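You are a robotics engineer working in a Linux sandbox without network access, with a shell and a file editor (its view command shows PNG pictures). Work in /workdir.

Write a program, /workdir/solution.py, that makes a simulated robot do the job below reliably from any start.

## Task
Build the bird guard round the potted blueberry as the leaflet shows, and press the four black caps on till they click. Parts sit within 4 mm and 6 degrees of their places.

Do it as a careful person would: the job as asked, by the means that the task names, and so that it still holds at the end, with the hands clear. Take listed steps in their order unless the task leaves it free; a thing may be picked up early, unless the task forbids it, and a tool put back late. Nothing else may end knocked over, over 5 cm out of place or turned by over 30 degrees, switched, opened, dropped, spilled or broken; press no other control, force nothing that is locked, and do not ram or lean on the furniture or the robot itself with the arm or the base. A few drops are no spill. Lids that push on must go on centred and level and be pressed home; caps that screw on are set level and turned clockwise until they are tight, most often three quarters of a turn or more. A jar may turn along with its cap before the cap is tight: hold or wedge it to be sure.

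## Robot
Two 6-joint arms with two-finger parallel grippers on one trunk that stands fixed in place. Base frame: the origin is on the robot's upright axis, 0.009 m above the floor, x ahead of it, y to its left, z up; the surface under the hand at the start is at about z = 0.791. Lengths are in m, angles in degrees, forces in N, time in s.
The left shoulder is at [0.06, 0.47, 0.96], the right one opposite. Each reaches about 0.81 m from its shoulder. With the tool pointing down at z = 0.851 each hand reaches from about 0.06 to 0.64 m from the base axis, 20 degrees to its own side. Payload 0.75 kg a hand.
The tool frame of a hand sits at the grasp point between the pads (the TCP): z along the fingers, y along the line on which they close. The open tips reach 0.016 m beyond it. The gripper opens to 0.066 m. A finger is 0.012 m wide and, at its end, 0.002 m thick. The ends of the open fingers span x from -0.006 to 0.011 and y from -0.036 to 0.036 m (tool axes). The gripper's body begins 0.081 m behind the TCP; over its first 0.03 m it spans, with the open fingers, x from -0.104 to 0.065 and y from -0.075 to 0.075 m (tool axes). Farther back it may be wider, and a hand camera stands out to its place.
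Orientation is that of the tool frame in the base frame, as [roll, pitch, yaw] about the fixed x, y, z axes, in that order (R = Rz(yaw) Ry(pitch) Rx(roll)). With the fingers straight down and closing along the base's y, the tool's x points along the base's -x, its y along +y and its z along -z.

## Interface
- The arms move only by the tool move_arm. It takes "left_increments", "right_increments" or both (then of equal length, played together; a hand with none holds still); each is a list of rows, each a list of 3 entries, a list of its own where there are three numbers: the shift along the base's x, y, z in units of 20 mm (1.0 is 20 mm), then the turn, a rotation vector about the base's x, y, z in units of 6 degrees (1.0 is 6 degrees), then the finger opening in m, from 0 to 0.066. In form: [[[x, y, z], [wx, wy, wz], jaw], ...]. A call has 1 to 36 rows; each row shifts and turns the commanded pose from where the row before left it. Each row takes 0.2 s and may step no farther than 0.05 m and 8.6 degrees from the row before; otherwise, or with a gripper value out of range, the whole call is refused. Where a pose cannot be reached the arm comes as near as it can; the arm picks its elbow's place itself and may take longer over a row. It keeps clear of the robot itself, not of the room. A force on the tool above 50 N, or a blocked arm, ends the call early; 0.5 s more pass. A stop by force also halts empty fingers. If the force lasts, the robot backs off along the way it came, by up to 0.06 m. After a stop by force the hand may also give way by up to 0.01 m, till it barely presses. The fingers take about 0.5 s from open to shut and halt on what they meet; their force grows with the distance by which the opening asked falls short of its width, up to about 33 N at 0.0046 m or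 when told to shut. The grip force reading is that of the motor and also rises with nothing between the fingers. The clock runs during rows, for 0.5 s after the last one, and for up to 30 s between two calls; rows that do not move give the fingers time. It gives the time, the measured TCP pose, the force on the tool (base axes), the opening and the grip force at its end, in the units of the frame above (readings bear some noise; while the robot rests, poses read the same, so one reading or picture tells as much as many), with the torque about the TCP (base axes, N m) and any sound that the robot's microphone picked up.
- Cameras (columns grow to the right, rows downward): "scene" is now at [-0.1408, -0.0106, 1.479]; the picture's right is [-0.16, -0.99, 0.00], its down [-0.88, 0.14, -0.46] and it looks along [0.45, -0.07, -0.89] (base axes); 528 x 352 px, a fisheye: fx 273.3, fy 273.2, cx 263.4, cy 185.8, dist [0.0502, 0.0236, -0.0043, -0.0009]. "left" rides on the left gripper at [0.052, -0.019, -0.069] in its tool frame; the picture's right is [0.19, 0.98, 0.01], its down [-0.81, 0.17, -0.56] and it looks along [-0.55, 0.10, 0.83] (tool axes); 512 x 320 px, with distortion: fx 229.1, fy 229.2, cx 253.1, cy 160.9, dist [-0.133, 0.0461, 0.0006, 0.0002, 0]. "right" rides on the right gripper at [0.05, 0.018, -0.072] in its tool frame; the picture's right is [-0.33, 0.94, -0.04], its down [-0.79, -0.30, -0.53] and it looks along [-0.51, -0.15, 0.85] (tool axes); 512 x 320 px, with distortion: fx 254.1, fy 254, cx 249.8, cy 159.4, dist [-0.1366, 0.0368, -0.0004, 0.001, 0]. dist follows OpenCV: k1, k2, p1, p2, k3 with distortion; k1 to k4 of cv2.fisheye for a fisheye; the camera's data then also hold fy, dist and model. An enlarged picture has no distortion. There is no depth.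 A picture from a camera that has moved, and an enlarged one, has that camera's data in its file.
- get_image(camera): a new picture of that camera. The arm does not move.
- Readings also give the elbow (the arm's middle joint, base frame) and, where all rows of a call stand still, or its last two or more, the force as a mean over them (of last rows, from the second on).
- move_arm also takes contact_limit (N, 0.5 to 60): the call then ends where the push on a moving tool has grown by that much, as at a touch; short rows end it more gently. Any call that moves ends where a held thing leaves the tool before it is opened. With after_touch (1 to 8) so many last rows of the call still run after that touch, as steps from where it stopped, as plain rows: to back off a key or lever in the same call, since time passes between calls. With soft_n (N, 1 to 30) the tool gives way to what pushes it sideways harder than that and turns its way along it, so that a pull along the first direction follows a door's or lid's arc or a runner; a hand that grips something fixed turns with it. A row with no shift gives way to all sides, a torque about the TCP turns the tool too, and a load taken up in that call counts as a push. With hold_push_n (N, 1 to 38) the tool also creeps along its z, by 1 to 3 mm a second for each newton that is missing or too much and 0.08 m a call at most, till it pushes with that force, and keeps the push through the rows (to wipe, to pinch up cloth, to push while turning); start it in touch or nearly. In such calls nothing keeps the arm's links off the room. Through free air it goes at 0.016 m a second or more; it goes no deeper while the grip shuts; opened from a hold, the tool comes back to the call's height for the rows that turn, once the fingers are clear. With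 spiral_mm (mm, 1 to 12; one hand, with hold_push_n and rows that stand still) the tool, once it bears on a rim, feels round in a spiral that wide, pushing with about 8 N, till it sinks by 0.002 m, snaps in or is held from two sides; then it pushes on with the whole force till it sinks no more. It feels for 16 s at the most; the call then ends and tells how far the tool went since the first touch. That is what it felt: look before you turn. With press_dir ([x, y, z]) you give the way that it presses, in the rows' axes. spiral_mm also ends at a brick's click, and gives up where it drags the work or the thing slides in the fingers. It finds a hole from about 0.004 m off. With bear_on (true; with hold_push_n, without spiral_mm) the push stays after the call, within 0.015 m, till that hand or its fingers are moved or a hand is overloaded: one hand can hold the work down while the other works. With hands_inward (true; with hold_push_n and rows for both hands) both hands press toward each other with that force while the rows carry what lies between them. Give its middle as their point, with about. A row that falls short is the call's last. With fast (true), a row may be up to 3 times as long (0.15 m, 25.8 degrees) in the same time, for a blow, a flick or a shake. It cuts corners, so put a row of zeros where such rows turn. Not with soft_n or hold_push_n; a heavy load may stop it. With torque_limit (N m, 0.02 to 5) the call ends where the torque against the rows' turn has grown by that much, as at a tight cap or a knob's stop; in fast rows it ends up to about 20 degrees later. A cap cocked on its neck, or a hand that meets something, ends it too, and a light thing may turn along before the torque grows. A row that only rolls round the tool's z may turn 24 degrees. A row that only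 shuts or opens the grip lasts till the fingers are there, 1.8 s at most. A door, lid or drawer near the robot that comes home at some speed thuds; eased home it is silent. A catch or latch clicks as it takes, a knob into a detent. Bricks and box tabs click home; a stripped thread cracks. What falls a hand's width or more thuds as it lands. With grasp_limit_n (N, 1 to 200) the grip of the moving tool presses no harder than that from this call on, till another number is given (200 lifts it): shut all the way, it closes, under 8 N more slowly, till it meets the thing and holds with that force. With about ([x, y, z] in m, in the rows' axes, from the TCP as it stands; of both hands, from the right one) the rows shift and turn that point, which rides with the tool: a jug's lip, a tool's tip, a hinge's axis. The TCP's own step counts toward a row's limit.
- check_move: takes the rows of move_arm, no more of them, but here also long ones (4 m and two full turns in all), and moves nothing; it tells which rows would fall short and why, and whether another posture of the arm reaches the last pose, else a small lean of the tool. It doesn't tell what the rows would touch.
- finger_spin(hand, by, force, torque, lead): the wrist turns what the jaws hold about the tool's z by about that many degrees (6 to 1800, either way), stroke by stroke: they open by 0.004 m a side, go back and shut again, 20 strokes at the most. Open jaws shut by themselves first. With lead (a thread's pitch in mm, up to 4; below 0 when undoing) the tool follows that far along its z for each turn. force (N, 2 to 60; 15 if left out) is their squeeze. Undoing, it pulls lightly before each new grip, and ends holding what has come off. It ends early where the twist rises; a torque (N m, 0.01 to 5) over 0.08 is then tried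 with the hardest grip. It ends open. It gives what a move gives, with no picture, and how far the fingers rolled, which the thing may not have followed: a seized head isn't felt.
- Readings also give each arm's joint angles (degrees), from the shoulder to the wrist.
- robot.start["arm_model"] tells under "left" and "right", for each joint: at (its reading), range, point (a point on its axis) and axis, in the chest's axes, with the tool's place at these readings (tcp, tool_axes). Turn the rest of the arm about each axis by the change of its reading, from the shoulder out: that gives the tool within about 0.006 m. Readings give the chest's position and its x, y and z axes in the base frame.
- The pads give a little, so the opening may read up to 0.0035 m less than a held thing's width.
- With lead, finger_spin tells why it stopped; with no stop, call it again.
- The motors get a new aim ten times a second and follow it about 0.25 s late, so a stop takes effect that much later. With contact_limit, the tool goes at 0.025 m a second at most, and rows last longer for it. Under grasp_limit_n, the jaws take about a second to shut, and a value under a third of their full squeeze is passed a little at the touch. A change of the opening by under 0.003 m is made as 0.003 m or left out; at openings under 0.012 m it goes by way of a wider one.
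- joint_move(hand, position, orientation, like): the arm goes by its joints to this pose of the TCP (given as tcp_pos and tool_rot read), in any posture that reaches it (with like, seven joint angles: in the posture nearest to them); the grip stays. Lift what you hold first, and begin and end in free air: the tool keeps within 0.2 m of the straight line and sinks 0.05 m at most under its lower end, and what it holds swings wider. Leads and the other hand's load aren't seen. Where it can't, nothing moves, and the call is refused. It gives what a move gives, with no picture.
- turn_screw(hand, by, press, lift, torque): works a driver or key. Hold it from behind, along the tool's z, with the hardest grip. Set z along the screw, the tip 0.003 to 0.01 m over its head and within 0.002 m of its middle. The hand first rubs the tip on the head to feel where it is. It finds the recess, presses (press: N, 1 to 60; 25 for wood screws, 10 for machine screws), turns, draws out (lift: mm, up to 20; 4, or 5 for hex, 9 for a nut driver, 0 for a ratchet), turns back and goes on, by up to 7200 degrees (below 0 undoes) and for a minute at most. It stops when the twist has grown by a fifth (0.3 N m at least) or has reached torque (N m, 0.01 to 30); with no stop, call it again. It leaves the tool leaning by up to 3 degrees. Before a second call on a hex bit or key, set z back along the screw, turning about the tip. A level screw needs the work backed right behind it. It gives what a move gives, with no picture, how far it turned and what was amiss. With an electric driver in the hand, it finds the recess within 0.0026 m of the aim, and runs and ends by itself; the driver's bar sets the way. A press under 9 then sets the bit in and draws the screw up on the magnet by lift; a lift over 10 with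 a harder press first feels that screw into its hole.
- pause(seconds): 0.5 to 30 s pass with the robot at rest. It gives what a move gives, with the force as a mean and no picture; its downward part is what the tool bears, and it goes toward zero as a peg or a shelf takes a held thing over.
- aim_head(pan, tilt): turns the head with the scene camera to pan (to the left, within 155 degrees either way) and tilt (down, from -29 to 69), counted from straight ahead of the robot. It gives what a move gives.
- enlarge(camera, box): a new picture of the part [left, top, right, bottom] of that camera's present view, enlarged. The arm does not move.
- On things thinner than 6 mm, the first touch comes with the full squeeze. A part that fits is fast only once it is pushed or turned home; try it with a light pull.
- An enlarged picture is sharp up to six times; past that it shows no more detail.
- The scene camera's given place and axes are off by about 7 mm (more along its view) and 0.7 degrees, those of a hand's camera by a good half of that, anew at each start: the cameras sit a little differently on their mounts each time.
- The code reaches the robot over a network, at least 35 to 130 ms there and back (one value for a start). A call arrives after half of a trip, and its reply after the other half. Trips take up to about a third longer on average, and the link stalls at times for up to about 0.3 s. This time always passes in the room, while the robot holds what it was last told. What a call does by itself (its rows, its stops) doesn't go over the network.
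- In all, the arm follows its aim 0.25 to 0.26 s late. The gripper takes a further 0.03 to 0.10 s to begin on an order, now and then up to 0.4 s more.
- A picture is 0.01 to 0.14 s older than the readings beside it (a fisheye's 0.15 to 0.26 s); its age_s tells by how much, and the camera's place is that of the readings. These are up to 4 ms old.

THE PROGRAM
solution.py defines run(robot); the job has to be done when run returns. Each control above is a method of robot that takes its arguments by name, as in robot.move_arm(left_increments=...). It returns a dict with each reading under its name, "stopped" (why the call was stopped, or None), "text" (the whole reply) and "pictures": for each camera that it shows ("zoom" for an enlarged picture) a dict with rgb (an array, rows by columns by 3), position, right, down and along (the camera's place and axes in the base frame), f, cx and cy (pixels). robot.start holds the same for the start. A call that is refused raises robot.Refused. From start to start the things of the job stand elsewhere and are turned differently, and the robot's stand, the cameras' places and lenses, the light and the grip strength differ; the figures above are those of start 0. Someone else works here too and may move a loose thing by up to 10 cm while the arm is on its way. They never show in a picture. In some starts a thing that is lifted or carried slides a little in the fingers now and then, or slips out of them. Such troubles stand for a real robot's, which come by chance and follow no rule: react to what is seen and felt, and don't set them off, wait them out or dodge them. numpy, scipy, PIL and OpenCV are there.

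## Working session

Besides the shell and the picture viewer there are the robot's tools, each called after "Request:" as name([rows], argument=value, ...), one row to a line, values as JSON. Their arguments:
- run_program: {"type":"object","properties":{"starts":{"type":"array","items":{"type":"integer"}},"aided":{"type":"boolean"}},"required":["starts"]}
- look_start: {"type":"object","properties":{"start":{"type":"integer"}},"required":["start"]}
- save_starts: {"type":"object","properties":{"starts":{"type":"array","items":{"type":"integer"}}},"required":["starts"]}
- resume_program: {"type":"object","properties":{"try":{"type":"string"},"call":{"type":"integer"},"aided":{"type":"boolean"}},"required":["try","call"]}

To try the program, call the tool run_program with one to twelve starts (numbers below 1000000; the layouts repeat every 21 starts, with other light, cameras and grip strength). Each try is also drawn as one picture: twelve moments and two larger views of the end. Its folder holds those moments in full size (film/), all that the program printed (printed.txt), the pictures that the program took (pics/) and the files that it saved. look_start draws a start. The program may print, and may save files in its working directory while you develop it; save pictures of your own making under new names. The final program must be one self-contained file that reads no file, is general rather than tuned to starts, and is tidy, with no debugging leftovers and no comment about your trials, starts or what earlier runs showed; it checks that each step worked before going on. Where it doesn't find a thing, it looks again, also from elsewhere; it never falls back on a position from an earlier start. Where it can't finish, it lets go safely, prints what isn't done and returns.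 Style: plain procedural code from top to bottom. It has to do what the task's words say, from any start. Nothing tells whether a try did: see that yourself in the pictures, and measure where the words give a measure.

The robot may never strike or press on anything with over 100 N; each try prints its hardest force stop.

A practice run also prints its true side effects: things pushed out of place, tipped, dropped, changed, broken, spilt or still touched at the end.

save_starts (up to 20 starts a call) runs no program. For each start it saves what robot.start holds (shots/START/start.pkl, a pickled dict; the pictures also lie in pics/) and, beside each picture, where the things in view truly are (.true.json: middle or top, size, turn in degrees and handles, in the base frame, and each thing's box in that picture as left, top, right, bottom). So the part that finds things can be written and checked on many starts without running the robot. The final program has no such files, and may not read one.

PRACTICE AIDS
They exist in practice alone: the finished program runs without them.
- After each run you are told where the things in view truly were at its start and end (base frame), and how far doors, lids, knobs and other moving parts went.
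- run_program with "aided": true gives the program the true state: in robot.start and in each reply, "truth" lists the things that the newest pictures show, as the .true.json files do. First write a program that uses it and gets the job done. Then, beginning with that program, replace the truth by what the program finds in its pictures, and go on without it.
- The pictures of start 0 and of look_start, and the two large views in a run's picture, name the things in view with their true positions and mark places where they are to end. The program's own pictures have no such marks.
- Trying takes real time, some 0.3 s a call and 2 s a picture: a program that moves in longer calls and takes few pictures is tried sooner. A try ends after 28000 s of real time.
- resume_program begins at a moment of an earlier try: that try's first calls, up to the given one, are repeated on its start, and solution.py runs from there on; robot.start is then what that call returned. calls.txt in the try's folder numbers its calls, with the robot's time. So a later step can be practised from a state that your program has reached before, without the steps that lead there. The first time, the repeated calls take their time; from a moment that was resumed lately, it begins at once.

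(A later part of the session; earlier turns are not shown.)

```bash
cd /workdir && wc -l src/*.py && cat src/f_plan.py
```

```text
  162 src/a_geometry.py
  156 src/b_shapes.py
  300 src/c_vision.py
  277 src/d_motion.py
  365 src/e_survey.py
  293 src/f_plan.py
  352 src/g_skills.py
  120 src/h_main.py
 2025 total
# ---------------------------------------------------------------- choosing grips

# In mm: a part's width between the jaws, by how much they open wider, and how far it sinks into its seat.
WIDTH = {'base': 35.5, 'saucer': 2, 'plant': 53.8, 'post': 22.2, 'panel': 3.8, 'roof': 20.4, 'cap': 25.5, 'scarer': 51}
SPARE = {'base': 16, 'saucer': 11, 'plant': 14, 'post': 18, 'panel': 13, 'roof': 18, 'cap': 12, 'scarer': 15}
DEPTH = {'base': 0, 'saucer': 26, 'plant': 23, 'post': 26, 'panel': 163, 'roof': 21, 'cap': 16, 'scarer': 27}
DETOUR = 1.5  # the cost of a hand-over or of putting a part down on the way
HOPELESS = 8


def pointing(tilt, bearing=0):
    """The tool, tilted from straight down toward that bearing."""
    return turn(Z, bearing) @ turn(Y, 180 - np.asarray(tilt))


def square_grips(kind):
    """Tool poses in the part's frame that close squarely on it, each with a cost."""
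    if kind == 'base':
        tilt, side = grid((0, 15, 30, 45), (-1, 1))
        return shift(0, side * mm(72), mm(30)) @ pointing(tilt), tilt / 200
    if kind == 'saucer':
        tilt, side = grid((0, 12, 24, 35, 45), (-1, 1))
        wall = shift(0, side * mm(32.3), mm(14.5)) @ turn(X, -15 * side)
        return wall @ pointing(tilt) @ shift(-0.003, 0, -0.01), (tilt / 50) ** 2
    if kind == 'plant':
        tilt = np.arange(44, 70, 4)
        return shift(z=mm(53)) @ pointing(tilt), 0.0 * tilt
    if kind == 'post':
        tilt, height, back = grid((25, 35, 45, 55, 65, 75), (75, 100, 125, 155), (0, 0.009))
        return shift(z=mm(height)) @ pointing(tilt) @ shift(z=-back), height / 400 + 100 * back
    if kind == 'panel':
        tilt, offset = grid(np.arange(15, 90, 10), (-36, -18, 0, 18, 36, 56))
        return shift(0, -mm(offset), mm(PANEL_TOP - 5)) @ pointing(tilt, 90) @ shift(-0.002, 0, -0.005), \
            (offset / 90) ** 2
    if kind == 'roof':
        tilt, bearing = grid((10, 20, 30, 38, 45, 50), np.arange(0, 90, 15))
        return shift(z=mm(21)) @ pointing(tilt, bearing) @ shift(-0.003, 0, -0.005), (tilt / 80) ** 2
    if kind == 'scarer':
        tilt, bearing = grid(np.arange(20, 75, 8), np.arange(0, 60, 15))
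        return shift(z=mm(64)) @ pointing(tilt, bearing) @ shift(-0.003, 0, 0.002), 0.0 * tilt
    tilt = np.arange(15, 170, 10)
    return shift(z=mm(21)) @ pointing(tilt) @ shift(-0.004, 0, -0.01), ((tilt - 40) / 110) ** 2


def grips(kind):
    """The square grips and, at a higher cost, askew ones for a panel or cap that is hard to get at."""
    square, costs = square_grips(kind)
    if kind == 'panel':
        askew, extra = np.concatenate([square @ turn(X, angle) for angle in (-6, 6)]), np.tile(costs, 2)
    elif kind == 'cap':
        skew, tilt = grid(span(90, 15), np.arange(-175, 180, 7))
        askew = shift(z=mm(np.where(abs(skew) > 30, 15.5, 21))) @ turn(X, skew) @ pointing(tilt) @ shift(-0.004, 0, -0.012)
        extra = abs(skew) / 60
    else:
        return square, costs
    return np.concatenate([square, askew]), np.r_[costs, extra + 2.5]


def jaw_gap(kind, grip):
    """The opening with which the jaws go round a part, or let it go."""
    width = mm(WIDTH[kind])
    if kind == 'cap':
        points = apply(inv(grip), shapes[kind]['skin'])
        width = 2 * np.abs(points[np.abs(points[:, X] - 0.004) < 0.016, Y]).max()
    return min(width + mm(SPARE[kind]), OPEN)


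def twins(kind, pose):
    """The poses that a part's symmetry makes the same."""
    if kind not in FOLD and lean(pose) > 20:
        pose = pose @ turn(Z, heading(pose[Z]))
    return pose @ turn(Z, np.arange(0, 360, FOLD.get(kind, 10)))


def drawn_back(kind, tool):
    """Where the open hand is clear of the part."""
    return shift(z=0.03) @ tool @ shift(z=-0.02) if kind == 'panel' else tool @ shift(z=-0.05)


def effort(hand, kind, tools, lift):
    """The strain of reaching these tool poses, and of lifting from them."""
    q = np.array([inverse(hand, T) for T in
                  (drawn_back(kind, tools), tools, shift(z=lift / 2) @ tools, shift(z=lift) @ tools)])
    return strain(q).max(0) + (np.abs(np.diff(q, axis=0)).max((0, -1)) / 40) ** 4


def clearance(moving, points, obstacles):
    return min(gap(cloud(moving), obstacles, 0.02), gap(points, barrier(moving), 0.02))


def crowding(hand, kind, pose, grip, lift, points, obstacles):
    """The cost of how near the arm comes to things as it takes a part from this pose, or leaves it there."""
    tool, part = pose @ grip, [{'kind': kind, 'pose': pose}]
    back, up = drawn_back(kind, tool), min(lift, 0.04)
    wide, shut = jaw_gap(kind, grip), mm(WIDTH[kind])
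    fingers, palm = 0.02, 0.004 + clearance(gripper_things(hand, tool, shut)[2:], cloud(part), barrier(part))
    for T, opening in ((tool, shut), (tool, wide), (nudge(tool, between(tool, back) / 2), wide), (back, wide),
                       (shift(z=up / 2) @ tool, shut), (shift(z=up) @ tool, shut)):
        moving = gripper_things(hand, T, opening)
        fingers = min(fingers, clearance(moving[:2], points, obstacles))
        palm = min(palm, clearance(moving[2:], points, obstacles))
        if fingers < 0.0005 or palm < 0.003:
            return np.inf
    forearms = [arm_things(hand, q, wide)[-1] for q in inverse(hand, np.array([tool, back]))]
    if gap(cloud(forearms), obstacles) < 0:
        return np.inf
    return max(0, 1 - fingers / 0.007) ** 2 + 2 * max(0, 1 - palm / 0.016) ** 2


def off_the_floor(hand, tools, opening, heights):
    """A quick test of which tool poses keep the fingertips and the camera above the bench and board."""
    marks = np.vstack([block((-3, 11), (-1, 1), [16]) * [0.001, opening / 2 + 0.002, 0.001],
                       arms[hand]['mount'][:3, 3] + [0.02, 0, 0]])
    points = marks @ tools[:, :3, :3].transpose(0, 2, 1) + tools[:, None, :3, 3]
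    return (points[..., Z] > height_at(heights, points)).all(1)


def reach_costs(hand, part, grip, poses, lifts, heights):
    """The cost of holding a part in each of these poses, if nothing stands in the way."""
    kind, tools, costs = part['kind'], poses @ grip, np.full(len(poses), np.inf)
    sound = (tools[:, Z, Z] < 0.1) & (np.abs(tools[:, Z, Y]) < 0.4)
    if kind == 'cap':
        sound &= off_the_floor(hand, tools, jaw_gap(kind, grip), heights)
    costs[sound] = effort(hand, kind, tools[sound], np.broadcast_to(lifts, len(poses))[sound])
    if holder(part) == hand:
        costs += np.abs(inverse(hand, tools) - arms[hand]['q']).max(-1) / 500
    return costs


def appraise(hand, part, grip, stops, points, obstacles, heights):
    """Ever closer lower bounds on the cost of a trip with this grip. The last one comes with a pose for each stop."""
    kind, tables, trip = part['kind'], [], []
    for poses, lifts, extra in stops:
        tables.append(extra + reach_costs(hand, part, grip, poses, lifts, heights))
        yield sum(table.min() for table in tables), None
    for table, (poses, lifts, _) in zip(tables, stops):
        checked = set()
        while (best := table.argmin()) not in checked:
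            checked.add(best)
            lift = np.broadcast_to(lifts, len(poses))[best]
            table[best] += crowding(hand, kind, poses[best], grip, lift, points, obstacles)
            yield sum(table.min() for table in tables), None
        trip.append(poses[best])
    yield sum(table.min() for table in tables), trip


def cheapest(hand, part, choice, stops, limit=HOPELESS + 4):
    """The best grip of a choice for a trip. A stop offers poses for the part, their lifts and their costs.

    Gives the cost, the grip's number and a pose for each stop."""
    scene = cloud(without(things, part)), barrier(surroundings(part)), relief(0)
    appraisals = [appraise(hand, part, grip, stops, *scene) for grip in choice[0]]
    bounds, trips = np.zeros(len(appraisals)), {}
    for _ in range(12000):
        g = (choice[1] + bounds).argmin()
        if choice[1][g] + bounds[g] > limit:
            break
        if trips.get(g):
            return choice[1][g] + bounds[g], g, trips[g]
        bounds[g], trips[g] = next(appraisals[g])
    return np.inf, g, None


def seat_stop(kind, seat):
    """A panel may be let go a little above its seat, where the posts leave the hand no room."""
    poses = twins(kind, seat)
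    number, early = grid(range(len(poses)), (0, 0.01, 0.02, 0.03, 0.04) if kind == 'panel' else [0])
    return shift(z=early) @ poses[number], mm(DEPTH[kind]) + 0.012 - early, early / 0.03


def seat_effort(kind, seat):
    """For each hand, and each grip, the strain of bringing the part to its seat."""
    grip, costs = square_grips(kind)
    tools = twins(kind, seat) @ grip[:, None]
    return {hand: costs + effort(hand, kind, tools, mm(DEPTH[kind]) + 0.012).min(1) for hand in SIDE}


def hand_over_plans(hand, part, seat, choice, fetch):
    """Ways to pass the part in the air to the other hand, which takes it from the opposite side."""
    kind, taker = part['kind'], OTHER[hand]
    second, second_costs = square_grips(kind)
    x, y, z, yaw = grid((0.22, 0.28, 0.34), span(0.08, 0.08), (0.1, 0.16), np.arange(0, 360, 90))
    meetings = shift(x, y, z + state['board height']) @ turn(Z, yaw)
    opening = jaw_gap(kind, second[0])
    givers = [gripper_things(hand, grip, opening) for grip in choice[0]]
    for _ in range(5):
        onward, g, _ = cheapest(taker, part, (second, second_costs), [seat_stop(kind, seat)], HOPELESS / 2)
        if onward == np.inf:
            onward, g, _ = cheapest(taker, part, (second, second_costs), [(meetings, 0, HOPELESS / 2)])
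        second_costs[g] = np.inf
        grip = turn(Z, 180) @ second[g]
        other = gripper_things(taker, grip, opening)
        room = np.array([clearance(giver, cloud(other), barrier(other)) for giver in givers])
        costs = choice[1] + np.where(room < 0.005, np.inf, (1 - room / 0.02) ** 2)
        cost, g, poses = cheapest(hand, part, (choice[0], costs),
                                  fetch + [(meetings, 0, effort(taker, kind, meetings @ grip, 0))])
        yield {'cost': cost + onward + DETOUR, 'way': 'hand over', 'hand': hand, 'grip': choice[0][g], 'poses': poses,
               'next grip': grip}


def free_spots(part):
    """Places on the board before the base where there is room to put the part down."""
    x, y = grid((-115, -85), span(240, 60))
    spots = apply(state['board']['pose'], mm(np.c_[x, y, 0 * x]))
    obstacles = barrier(without(things, part, state['board']))
    room = np.array([gap(spot[None] + [0, 0, 0.01], obstacles, 0.1) for spot in spots])
    return spots[room > min(0.05, 0.9 * room.max())]


def put_down_plans(hand, part, seat, choice, fetch):
    """Ways to put the part down so that it can be taken up with a better grip, or by the other hand."""
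    kind, spots = part['kind'], free_spots(part)
    grip, costs = square_grips(kind)
    ways = lying([0, *FALLEN[kind]], 30)[11:] if kind == 'cap' else stances(kind)[::2]
    poses = np.array([twins(kind, pose) for stance in ways for pose in resting(kind, stance, spots, relief())])
    tools = poses[:, :, None] @ grip
    sound = (tools[..., Z, Z] < -0.6) & (np.abs(tools[..., Z, Y]) < (0.05 if kind == 'cap' else 0.4))
    hope = np.full(len(poses), np.inf)
    for taker in SIDE:
        seating = [cheapest(taker, part, (g[None], c[None]), [seat_stop(kind, seat)])[0] for g, c in zip(grip, costs)]
        taking = np.where(sound, strain(inverse(taker, tools)), np.inf)
        hope = np.minimum(hope, (taking + np.minimum(seating, HOPELESS)).min((1, 2)))
    for _ in range(4):
        stop = poses.reshape(-1, 4, 4), 0.03, np.repeat(hope, poses.shape[1])
        cost, g, trip = cheapest(hand, part, choice, fetch + [stop], 2 * HOPELESS)
        if cost == np.inf:
            return
        chosen = np.abs(poses - trip[-1]).max((2, 3)).min(1).argmin()
        stops = [(poses[chosen], 0.035, 0), seat_stop(kind, seat)]
        onward = min(HOPELESS + 4, *(cheapest(taker, part, (grip, costs), stops)[0] for taker in SIDE))
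        yield {'cost': cost - hope[chosen] + onward + DETOUR, 'way': 'put down', 'hand': hand, 'grip': choice[0][g],
               'poses': trip}
        if onward < hope[chosen] + 1.5:
            return
        hope[chosen] = onward


def headroom(part, seat):
    """How far a part has to be lifted to be free."""
    miss = seat[:3, 3] - part['pose'][:3, 3]
    return max(0.035, (miss[Z] + mm(DEPTH[part['kind']]) + 0.012) * (np.linalg.norm(miss[:2]) < 0.025))


def plan(parts, seat):
    """The best next trip for one of these parts toward the seat."""
    plans, trips = [], []
    for part in parts:
        kind, hand = part['kind'], holder(part)
        if hand:
            trips.append((hand, part, seat, (arms[hand]['grip'][None], np.zeros(1)), []))
        else:
            fetch = twins(kind, part['pose']), headroom(part, seat), 0
            trips += [(hand, part, seat, grips(kind), [fetch]) for hand in SIDE]
    trips = [trip for trip in trips if not trip[4] or cheapest(*trip[:2], *trip[3:])[0] < np.inf]
    for hand, part, _, choice, fetch in trips:
        cost, g, poses = cheapest(hand, part, choice, fetch + [seat_stop(part['kind'], seat)])
        plans.append({'cost': cost, 'way': 'seat', 'hand': hand, 'grip': choice[0][g], 'poses': poses, 'part': part})
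    if plans and min(p['cost'] for p in plans) > DETOUR + 0.7:
        for trip in trips:
            detours = hand_over_plans if trip[1]['kind'] in ('post', 'panel') else put_down_plans
            plans += [dict(p, part=trip[1]) for p in detours(*trip)]
    if not plans or min(p['cost'] for p in plans) == np.inf:
        raise Setback(f"no hand can take the {parts[0]['kind']} to its place")
    return min(plans, key=lambda p: p['cost'])


def seats():
    """Each part's pose on the base in the leaflet's order, the far ones first."""
    corners = [(PITCH, PITCH), (PITCH, -PITCH), (-PITCH, -PITCH), (-PITCH, PITCH)]
    roof = BASE_FLOOR + POST_SHOULDER
    order = [('saucer', 0, 0, BASE_FLOOR, 0), ('plant', 0, 0, BASE_FLOOR + SAUCER_FLOOR, 0)]
    order += [('post', x, y, BASE_FLOOR, 0) for x, y in corners]
    order += [('panel', PITCH, 0, BASE_TOP, yaw) for yaw in (0, -90, 90, 180)]
    order += [('roof', 0, 0, roof, 0)] + [('cap', x, y, roof + ROOF_PLATE, 0) for x, y in corners]
    order += [('scarer', 0, 0, roof + ROOF_PLATE, 0)]
    return [(kind, turn(Z, yaw) @ shift(*mm([x, y, z]))) for kind, x, y, z, yaw in order]


def best_stand():
    """The pose near its present one in which the arms best reach all round the base."""
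    base = things[0]
    obstacles = barrier(without(things, base, state['board']))
    x, y, yaw = grid(span(0.03, 0.015)[:3], span(0.03, 0.015), span(24, 8))
    best = np.inf, base['pose']
    for pose, distance, angle in zip(shift(x, y) @ base['pose'] @ turn(Z, yaw), np.hypot(x, y), np.abs(yaw)):
        moved = distance + angle > 0
        if distance < 0.035 and (not moved or gap(body({'kind': 'base', 'pose': pose}), obstacles) > 0.012):
            cost = 0.4 * moved + 5 * distance + angle / 100
            for kind, seat in seats():
                if kind in ('panel', 'roof', 'cap', 'saucer') and cost < best[0]:
                    cost += min(HOPELESS, *(costs.min() for costs in seat_effort(kind, pose @ seat).values()))
            best = min(best, (cost, pose), key=lambda pair: pair[0])
    return best[1]
```

```bash
cd /workdir && cat src/g_skills.py
```

```text
# ---------------------------------------------------------------- measuring on the way

# How a part may sit in its seat: mm sideways and upward, degrees of tilt and yaw.
PLAY = {'saucer': (3, 2, 3, 0), 'plant': (2, 2, 2, 0), 'post': (0.5, 6, 0.4, 1), 'panel': (0.5, 10, 0.3, 0.3),
        'roof': (1.5, 3, 1.5, 1), 'scarer': (1, 4, 3, 0)}


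def likest(kind, pose, wanted):
    """Of the poses that the part's symmetry makes the same, the one nearest to that wanted."""
    M = inv(pose) @ wanted
    angle, fold = heading([M[X, X] + M[Y, Y], M[Y, X] - M[X, Y]]), FOLD.get(kind, 0.01)
    return pose @ turn(Z, fold * round(angle / fold))


def slippage(hand):
    """Typical steps of the part between the fingers."""
    rock = 0.008 if arms[hand]['held']['kind'] in ('post', 'panel') else 0.02
    return np.diag([0.003, 0.001, 0.003, rock, 0.07, rock]) @ np.kron(np.eye(2), tool_pose(hand)[:3, :3].T)


def hold(hand, part):
    arms[hand].update(held=part, grip=inv(part['pose']) @ tool_pose(hand))


def squared(part, tool):
    """The part's pose, with the faces of a post or panel laid flat between the pads."""
    if part['kind'] not in ('post', 'panel'):
        return part['pose']
    M = inv(tool) @ part['pose']
    normal = M[:3, np.abs(M[Y, :2]).argmax()]
    M = nudge(np.eye(4), [0, 0, 0, *np.cross(normal, [0, normal[Y], 0])]) @ M
    return tool @ shift(y=-M[Y, 3]) @ M


def match_held(hand, views):
    """The best match for a held part; if that is poor, it may have turned far in the fingers."""
    part, tool = arms[hand]['held'], tool_pose(hand)
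    kind, hiding, guess = part['kind'], blockers(part), squared(part, tool)
    guesses = guess @ turn(Z, span(16, 8) if kind == 'scarer' else [0])
    pose, score = best_match(views, kind, guesses, slippage(hand), hiding, tool[:3, 3])
    if score < SURE[kind] + 0.1:
        swing, skew = grid(span(45, 15), span(30, 30) if kind == 'cap' else [0])
        guesses = tool @ turn(Z, skew) @ turn(Y, swing) @ inv(tool) @ guess
        freedom = slippage(hand) * np.c_[[2, 2, 2, 4, 2, 4]]
        turned, better = best_match(views, kind, guesses, freedom, hiding, tool[:3, 3])
        if better > score + 0.06:
            return turned, better
    return pose, score


def match_loose(part, views):
    """The best match for a part that is left to itself; a cap may have rolled, and another part may be cocked."""
    kind, hiding, guesses = part['kind'], blockers(part), [part['pose']]
    if kind == 'cap':
        guesses += [cap_near(view, middle_of(part), 0.021, hiding)[0] for view in views]
    pose, score = best_match(views, kind, guesses, loose_leeway(kind), hiding)
    if kind not in ('base', 'cap'):
        cocked, better = best_match(views, kind, guesses, leeway(4, 4, 3, 3), hiding)
        if better > score + 0.06:
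            return cocked, better
    return pose, score


def match(part, views, freedom=None):
    """Bring a part's pose up to date, whether it is held, loose, or left with just that freedom."""
    kind, hand = part['kind'], holder(part)
    if hand:
        pose, score = match_held(hand, views)
    elif freedom is None:
        pose, score = match_loose(part, views)
    else:
        pose, score = best_match(views, kind, [part['pose']], freedom, blockers(part))
    part['lost'] = score < SURE[kind] - 0.05
    if part['lost']:
        raise Setback(f'the {kind} is not seen where it should be')
    part['pose'] = likest(kind, pose, part['pose'])
    if hand:
        hold(hand, part)


def bearer(kind, seat):
    """The part of the guard on which a part sits."""
    under = [t for t in guard() if t['kind'] == {'cap': 'post', 'scarer': 'roof'}.get(kind, 'base')]
    return min(under, key=lambda t: np.linalg.norm((t['pose'] - things[0]['pose'] @ seat)[:2, 3]))


def place(kind, seat):
    """Where a seat is now."""
    pose, under = things[0]['pose'] @ seat, bearer(kind, seat)
    if under is not things[0]:
        pose[:2, 3] = apply(under['pose'], [0, 0, pose[Z, 3] - under['pose'][Z, 3]])[:2]
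    return pose


def on_board(pose):
    return shift(z=state['board height'] - pose[Z, 3]) @ upright(pose)


def follow_guard(views, *along):
    """Follow the guard if it has been pushed a little; say whether its base was seen well."""
    base = things[0]
    pose, score = best_match(views, 'base', [base['pose']], leeway(0.7, 0, 0, 0.3), blockers(base))
    pushed, better = best_match(views, 'base', [base['pose']], leeway(5, 0, 0, 1.5), blockers(base))
    if better > score + 0.12:
        pose, score = pushed, better
    if score > SURE['base']:
        move_group([*guard(), *along], pose)
    return score > SURE['base']


def measure(part, seat):
    """Measure a part and the guard in the same pictures; give the step from the part to its seat."""
    kind, hand, under = part['kind'], holder(part), bearer(part['kind'], seat)
    mouth = apply(place(kind, seat), mm(block((-25, 25), (-25, 25), (DEPTH[kind] - 35, DEPTH[kind]))))
    views, whole = look(np.vstack([body(part), mouth])), look(body(things[0]), ['scene'])
    follow_guard(whole, *[part] * (not hand))
    own = [part], slippage(hand) if hand else leeway(*PLAY[kind])
    match(part, views, own[1])
    fit(views + whole, [(guard(), leeway(1, 0.1, 0, 0.3)), own], blockers(), (6, 4, 3, 2))
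    if under is not things[0]:
        top = {'kind': 'pin' if kind == 'cap' else 'roof', 'pose': under['pose']}
        hiding = blockers(under) + [top]
        top['pose'], score = best_match(views, top['kind'], [top['pose']], leeway(1.5, 0, 0, 0), hiding[:-1])
        if score > 0.35:
            fit(views, [([top], leeway(1, 0, 0, 0)), own], hiding)
            under['pose'] = top['pose']
    if hand:
        hold(hand, part)
    return between(part['pose'], likest(kind, place(kind, seat), part['pose']))


def sits(part, seat):
    """Check whether a part that was left at this seat is home in it, and if so count it to the guard."""
    kind = part['kind']
    if kind == 'cap':
        part['fitted'] = part.get('clicked')
    else:
        miss = measure(part, seat)
        part['fitted'] = np.linalg.norm(miss[:3]) < 0.0035 and np.linalg.norm(miss[3:]) < np.radians(4.5)
    if part['fitted'] and kind in ('post', 'panel'):
        part['pose'] = place(kind, seat)
    return part['fitted']


def watch(hand, part):
    """Put the idle hand's camera where it sees the part's lower end, from another side than the head does."""
    target, standing = part['pose'][:3, 3], without(things, part) + arm_things(OTHER[hand])
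    obstacles = barrier(surroundings() + arm_things(OTHER[hand]))
    marks = apply(part['pose'], shapes[part['kind']]['edges'][::3, :3])
    weights = np.exp((target[Z] - marks[:, Z]) / 0.08)
    head_ray = unit(target - camera_pose('scene')[:3, 3])

    def merit(q):
        eye = forward(hand, q) @ arms[hand]['mount']
        seen = ~hidden(eye[:3, 3], marks, standing + arm_things(hand, q, OPEN))
        shown = len(lens_pixels(hand, eye, marks)) / len(marks) * len(lens_pixels(hand, eye, [target - [0, 0, 0.04]]))
        ray = target - eye[:3, 3]
        return shown * weights[seen].sum() / weights.sum() * np.linalg.norm(np.cross(unit(ray), head_ray)) \
            - np.linalg.norm(ray) - 0.15 * (q is not arms[hand]['q'])

    aim = (target + middle_of(part)) / 2
    choice = viewpoints(hand, aim, heading(target - shoulder(hand)) + span(60, 15), (40, 52, 64, 76), (0.24, 0.3, 0.38))
    for q in sorted([arms[hand]['q'], *choice], key=merit, reverse=True):
        if gap(cloud(arm_things(hand, q, OPEN)), obstacles, 0.05) > 0.035:
            if q is not arms[hand]['q']:
                travel(hand, q, OPEN)
            return


def search(kind):
    """Look for a part with the hands' cameras, first where the head's view is blocked."""
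    whole, spots = overview(), bench_spots(0.02).reshape(-1, 3) + [0, 0, 0.005]
    obstacles = barrier(surroundings())
    spots = spots[[gap(spot[None], obstacles) > 0 for spot in spots]]
    open_to_head = framed(whole, spots) & ~hidden(whole['eye'][:3, 3], spots, blockers())
    doubt = np.where(open_to_head, 1, 6)
    near = np.linalg.norm(spots[:, None] - spots, axis=2) < 0.11
    while doubt.sum() > 0.1 * len(spots) and not loose(kind):
        best = (near @ doubt).argmax()
        patch, hand = {'kind': 'roof', 'pose': shift(*spots[best])}, 'left' if spots[best, Y] > 0 else 'right'
        doubt[near[best]] = 0
        with suppress(Setback):
            watch(hand, patch)
        for view in look(body(patch), [hand], 0.04):
            shared = spots[open_to_head & framed(view, spots) & ~hidden(view['eye'][:3, 3], spots, blockers())]
            if len(shared):
                ratios = np.divide(*[colours_at(v, project(v, shared)[None]) for v in (view, whole)])
                view['white'] = whole['white'] * np.median(ratios, axis=(0, 1))
                find_parts(view, kind)


# ---------------------------------------------------------------- handling

SQUEEZE = {'saucer': 14, 'plant': 8, 'scarer': 5}  # in N; all else takes the hardest grip


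def gripped(hand):
    width = mm(WIDTH[arms[hand]['held']['kind']])
    return 0.4 * width < arms[hand]['width'] < 1.3 * width + 0.003


def take(hand, part, grip):
    """Close on a part, unless a second look shows that it lies otherwise."""
    kind, planned = part['kind'], part['pose']
    travel(hand, inverse(hand, drawn_back(kind, planned @ grip)), jaw_gap(kind, grip))
    match(part, look(body(part), margin=0.025))
    change = between(planned, part['pose'])
    if not holder(part) and (np.linalg.norm(change[:3]) > 0.008 or np.linalg.norm(change[3:]) > 0.2):
        return False
    tool = part['pose'] @ grip
    glide(hand, nudge(tool, 0.7 * between(tool, drawn_back(kind, tool))))
    glide(hand, tool)
    settle(hand, tool, 0.001)
    set_jaw(hand, 0, grasp_limit_n=SQUEEZE.get(kind, 200))
    hold(hand, part)
    if not gripped(hand):
        let_go(hand)
        raise Setback(f'the {hand} hand missed the {kind}')
    return True


def let_go(hand):
    kind = arms[hand]['held']['kind']
    arms[hand]['held'] = None
    set_jaw(hand, jaw_gap(kind, arms[hand]['grip']))
    glide(hand, drawn_back(kind, tool_pose(hand)))


def lift(hand, height):
    feel(hand, shift(z=height) @ forward(hand, arms[hand]['aim']), step=0.005)


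def move_base():
    """Slide the base a little if the arms then reach round it better. Say whether that is settled."""
    base, goal = things[0], best_stand()
    grip, costs = grips('base')
    grip, costs = (twins('base', np.eye(4))[:, None] @ grip).reshape(-1, 4, 4), np.tile(costs, 4)
    stops = [(base['pose'][None], 0, 0), (goal[None], 0, 0)]
    cost, g, hand = min((*cheapest(hand, base, (grip, costs), stops)[:2], hand) for hand in SIDE)
    if base.get('slid') or cost == np.inf or np.allclose(goal, base['pose']):
        return True
    if not take(hand, base, grip[g]):
        return False
    base['slid'] = True
    feel(hand, shift(z=0.001) @ goal @ arms[hand]['grip'], step=0.005)
    let_go(hand)
    base['pose'] = on_board(base['pose'])
    if not follow_guard(look(body(base), margin=0.03)):
        raise Setback('the base is not where it was slid')
    return True


def hand_over(hand, meeting, grip):
    travel(hand, inverse(hand, meeting @ arms[hand]['grip']))
    take(OTHER[hand], arms[hand]['held'], grip)
    let_go(hand)


def put_down(hand, pose):
    """Set the held part down in this pose; if it has turned in the fingers, as it hangs."""
    arm, part = arms[hand], arms[hand]['held']
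    travel(hand, inverse(hand, shift(z=0.02) @ pose @ arm['grip']))
    with suppress(Setback):
        watch(OTHER[hand], part)
        match(part, look(body(part)))
    if np.linalg.norm(between(part['pose'], pose)[3:]) > 0.1:
        pose = shift(z=body(dict(part, pose=pose))[:, Z].min() - body(part)[:, Z].min()) @ part['pose']
    glide(hand, shift(z=0.001) @ pose @ arm['grip'], step=0.004)
    let_go(hand)


def lay_aside(hand):
    """Set the held part down on the board, whichever way up it is."""
    part = arms[hand]['held']
    hanging = turn(Z, np.arange(0, 360, 15)) @ part['pose']
    poses = np.concatenate([resting(part['kind'], stance, free_spots(part), relief()) for stance in hanging])
    cost, _, poses = cheapest(hand, part, (arms[hand]['grip'][None], np.zeros(1)), [(poses, 0.03, 0)])
    if cost < np.inf:
        put_down(hand, poses[0])


def line_up(hand, seat, offset):
    """Bring the held part to this offset from its seat, as the cameras see them."""
    arm, part, planned = arms[hand], arms[hand]['held'], arms[hand]['grip']
    for _ in range(3):
        measure(part, seat)
        if np.linalg.norm(between(planned, arm['grip'])[3:]) > 0.2:
            raise Setback(f"the {part['kind']} has turned in the fingers")
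        goal = place(part['kind'], seat) @ offset
        miss = between(part['pose'], goal)
        near = np.linalg.norm(miss[:2]) + 0.06 * np.linalg.norm(miss[3:]) < 0.005
        tool = shift(z=0 if near else 0.005) @ goal @ arm['grip']
        glide(hand, tool, step=0.005)
        settle(hand, tool, 0.0007, inv(arm['grip'])[:3, 3])
        if near:
            return


def way_in(hand, kind, seat):
    """The offsets from its seat through which a part is led in.

    A post dips one corner of its foot into the socket, slides to the socket's corner, and stands up there."""
    if kind != 'post':
        above, inside = {'saucer': (12, 1), 'plant': (19, 0.5), 'panel': (167, 129)}.get(
            kind, (DEPTH[kind] + 4, DEPTH[kind] - 9))
        return shift(z=mm([above, inside]))
    toward = np.sign(apply(inv(place(kind, seat)), shoulder(hand))[:2])
    corner = shift(*toward * mm(POST_HALF))
    return [shift(*mm([*-toward * inset, DEPTH[kind] + height])) @ corner @ turn(Y, tilt * toward[X])
            @ turn(X, -tilt * toward[Y]) @ inv(corner)
            for inset, height, tilt in ((2, 4, 4), (2, -3, 4), (-1.5, -4, 4), (-1, -7, 0), (0, -13, 0))]


def bear_down(hand, point):
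    """Push straight down at this point, harder and harder, till something clicks. Say whether it did."""
    arm, clicks = arms[hand], state['clicks']
    joints, axes = joint_axes(hand, arm['q'])
    slack, per_newton = arm['command'], -GIVE * np.cross(axes, point - joints)[:, Z]
    with suppress(Setback):
        for force in (8, 14, 20, 25, 30, 34, 38, 42, 46, 50):
            send(hand, [slack + f * per_newton for f in (force - 3, force, force)])
            if state['clicks'] > clicks:
                break
    send(hand, np.linspace(arm['command'], resting_command(hand), 4)[1:])
    return state['clicks'] > clicks


def seat_part(hand, seat, release):
    """Carry the held part over its seat, put it in, and let go at the pose of release."""
    arm, part = arms[hand], arms[hand]['held']
    kind, release = part['kind'], inv(things[0]['pose']) @ release
    early = release[Z, 3] - seat[Z, 3]
    seat = shift(z=-early) @ release
    way = way_in(hand, kind, seat)
    travel(hand, inverse(hand, shift(z=0.008) @ place(kind, seat) @ way[0] @ arm['grip']))
    watch(OTHER[hand], part)
    clicks = state['clicks']
    for scope in (0, 0, 0.0008, 0.0012, 0.0012):
        aside = shift(*chance.normal(0, scope, 2))
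        line_up(hand, seat, aside @ way[0])
        feel(hand, *[place(kind, seat) @ aside @ offset @ arm['grip'] for offset in way[1:]], step=0.002)
        miss = measure(part, seat)
        if np.linalg.norm(miss[:2]) < 0.007 and -miss[Z] < way[-1][Z, 3] + 0.005:
            break
        lift(hand, way[0][Z, 3] - way[-1][Z, 3] + 0.008)
    else:
        raise Setback(f'the {kind} does not go into its place')
    if -miss[Z] - early > 0.002:
        lift(hand, miss[Z] + early + 0.001 + tool_pose(hand)[Z, 3] - forward(hand, arm['aim'])[Z, 3])
    part['clicked'] = kind == 'cap' and (state['clicks'] > clicks or bear_down(hand, part['pose'][:3, 3]))
    part['pose'] = likest(kind, place(kind, seat), part['pose'])
    let_go(hand)
```

```bash
cd /workdir && cat src/h_main.py
```

```text
# ---------------------------------------------------------------- the job

def wake(robot):
    """Take the first readings and raise both arms out of the view."""
    start = robot.start
    state.update({'robot': robot, 'lens': dict(start['pictures']), 'head error': np.eye(4), 'clicks': 0,
                  'board height': 0.81})
    for hand in SIDE:
        mount = inv(read_pose(start, hand)) @ given_pose(start['pictures'][hand])
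        arms[hand] = {'shoulder': shift(*shoulder(hand)), 'offsets': np.zeros(6), 'flex': np.zeros(6),
                      'given mount': mount, 'mount': mount, 'jaw': OPEN, 'held': None}
    take_readings(start)
    draw_robot()
    draw_kit(0.00102)
    for hand, arm in arms.items():
        arm['command'] = resting_command(hand)
        drawn_in = np.r_[arm['q'][0], REST[1:5], arm['q'][5]]
        drive(hand, np.vstack([np.linspace(a, b, int(stride(hand, a, b) / 0.03) + 2)[1:]
                               for a, b in ((arm['q'], drawn_in), (drawn_in, REST))]))


def candidates(kind, seat):
    """The parts to choose from: one in a hand, else one at the seat, else any that could topple, else all."""
    if not loose(kind):
        take_stock()
    if not loose(kind):
        search(kind)
    if not loose(kind):
        raise Setback(f'no loose {kind} is to be found')
    held = [part for part in loose(kind) if holder(part)]
    there = [part for part in loose(kind) if stands_at(part, place(kind, seat))]
    astray = [part for part in loose(kind) if not any(stands_at(part, pose) for pose in holder_poses(kind))]
    return held or there or astray or loose(kind)


def advance(kind, seat):
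    """Take a part of this kind one step nearer to the seat; say whether it sits there now."""
    parts = candidates(kind, seat)
    if not holder(parts[0]) and stands_at(parts[0], place(kind, seat)) and sits(parts[0], seat):
        return True
    trip = plan(parts, things[0]['pose'] @ seat)
    hand, part = trip['hand'], trip['part']
    if not holder(part):
        part['pose'] = trip['poses'][0]
        if take(hand, part, trip['grip']):
            lift(hand, headroom(part, place(kind, seat)))
            if kind != 'cap':
                match(part, look(body(part), margin=0.025))
    elif not gripped(hand):
        raise Setback(f'the {kind} has slipped out of the {hand} hand')
    elif trip['way'] == 'hand over':
        hand_over(hand, trip['poses'][-1], trip['next grip'])
    elif trip['way'] == 'put down':
        put_down(hand, trip['poses'][-1])
    else:
        seat_part(hand, seat, trip['poses'][-1])
    return False


def take_stock():
    """After a setback, draw both arms back and see afresh where everything is."""
    for hand, arm in arms.items():
        if arm['held'] is things[0]:
            let_go(hand)
            things[0]['pose'] = on_board(things[0]['pose'])
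        if arm['held'] and not gripped(hand):
            things[:] = without(things, arm['held'])
            arm['held'] = None
        with suppress(Setback):
            if arm['held']:
                glide(hand, shift(z=headroom(arm['held'], things[0]['pose'] @ state['seat'])) @ tool_pose(hand))
            else:
                rest(hand)
    view = overview()
    if not follow_guard([view]):
        pose, score = find_base(view)
        if score > SURE['base']:
            move_group(guard(), on_board(likest('base', pose, things[0]['pose'])))
            follow_guard([view])
    if not any(arm['held'] for arm in arms.values()):
        survey(view)


def persevere(step, *arguments):
    """Repeat a step till it says that it is done, and take stock after each setback."""
    for _ in range(20):
        try:
            if step(*arguments):
                return
        except Setback as trouble:
            print(f'Setback: {trouble}.')
            take_stock()
    raise Setback('twenty attempts were not enough')


def leave_off():
    """Set down what the hands still hold, and draw them back."""
    for hand, arm in arms.items():
        with suppress(Setback):
            if arm['held']:
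                lay_aside(hand)
        with suppress(Setback):
            rest(hand)


def run(robot):
    fitted = 0
    try:
        wake(robot)
        face_board()
        survey(calibrate())
        persevere(move_base)
        for kind, state['seat'] in seats():
            persevere(advance, kind, state['seat'])
            fitted += 1
        print('The bird guard is built, and all four caps have clicked.')
    except (Setback, robot.Refused) as trouble:
        print(f"Stopped, since {trouble}. Not fitted: {', '.join(kind for kind, _ in seats()[fitted:])}.")
    if things:
        leave_off()
```

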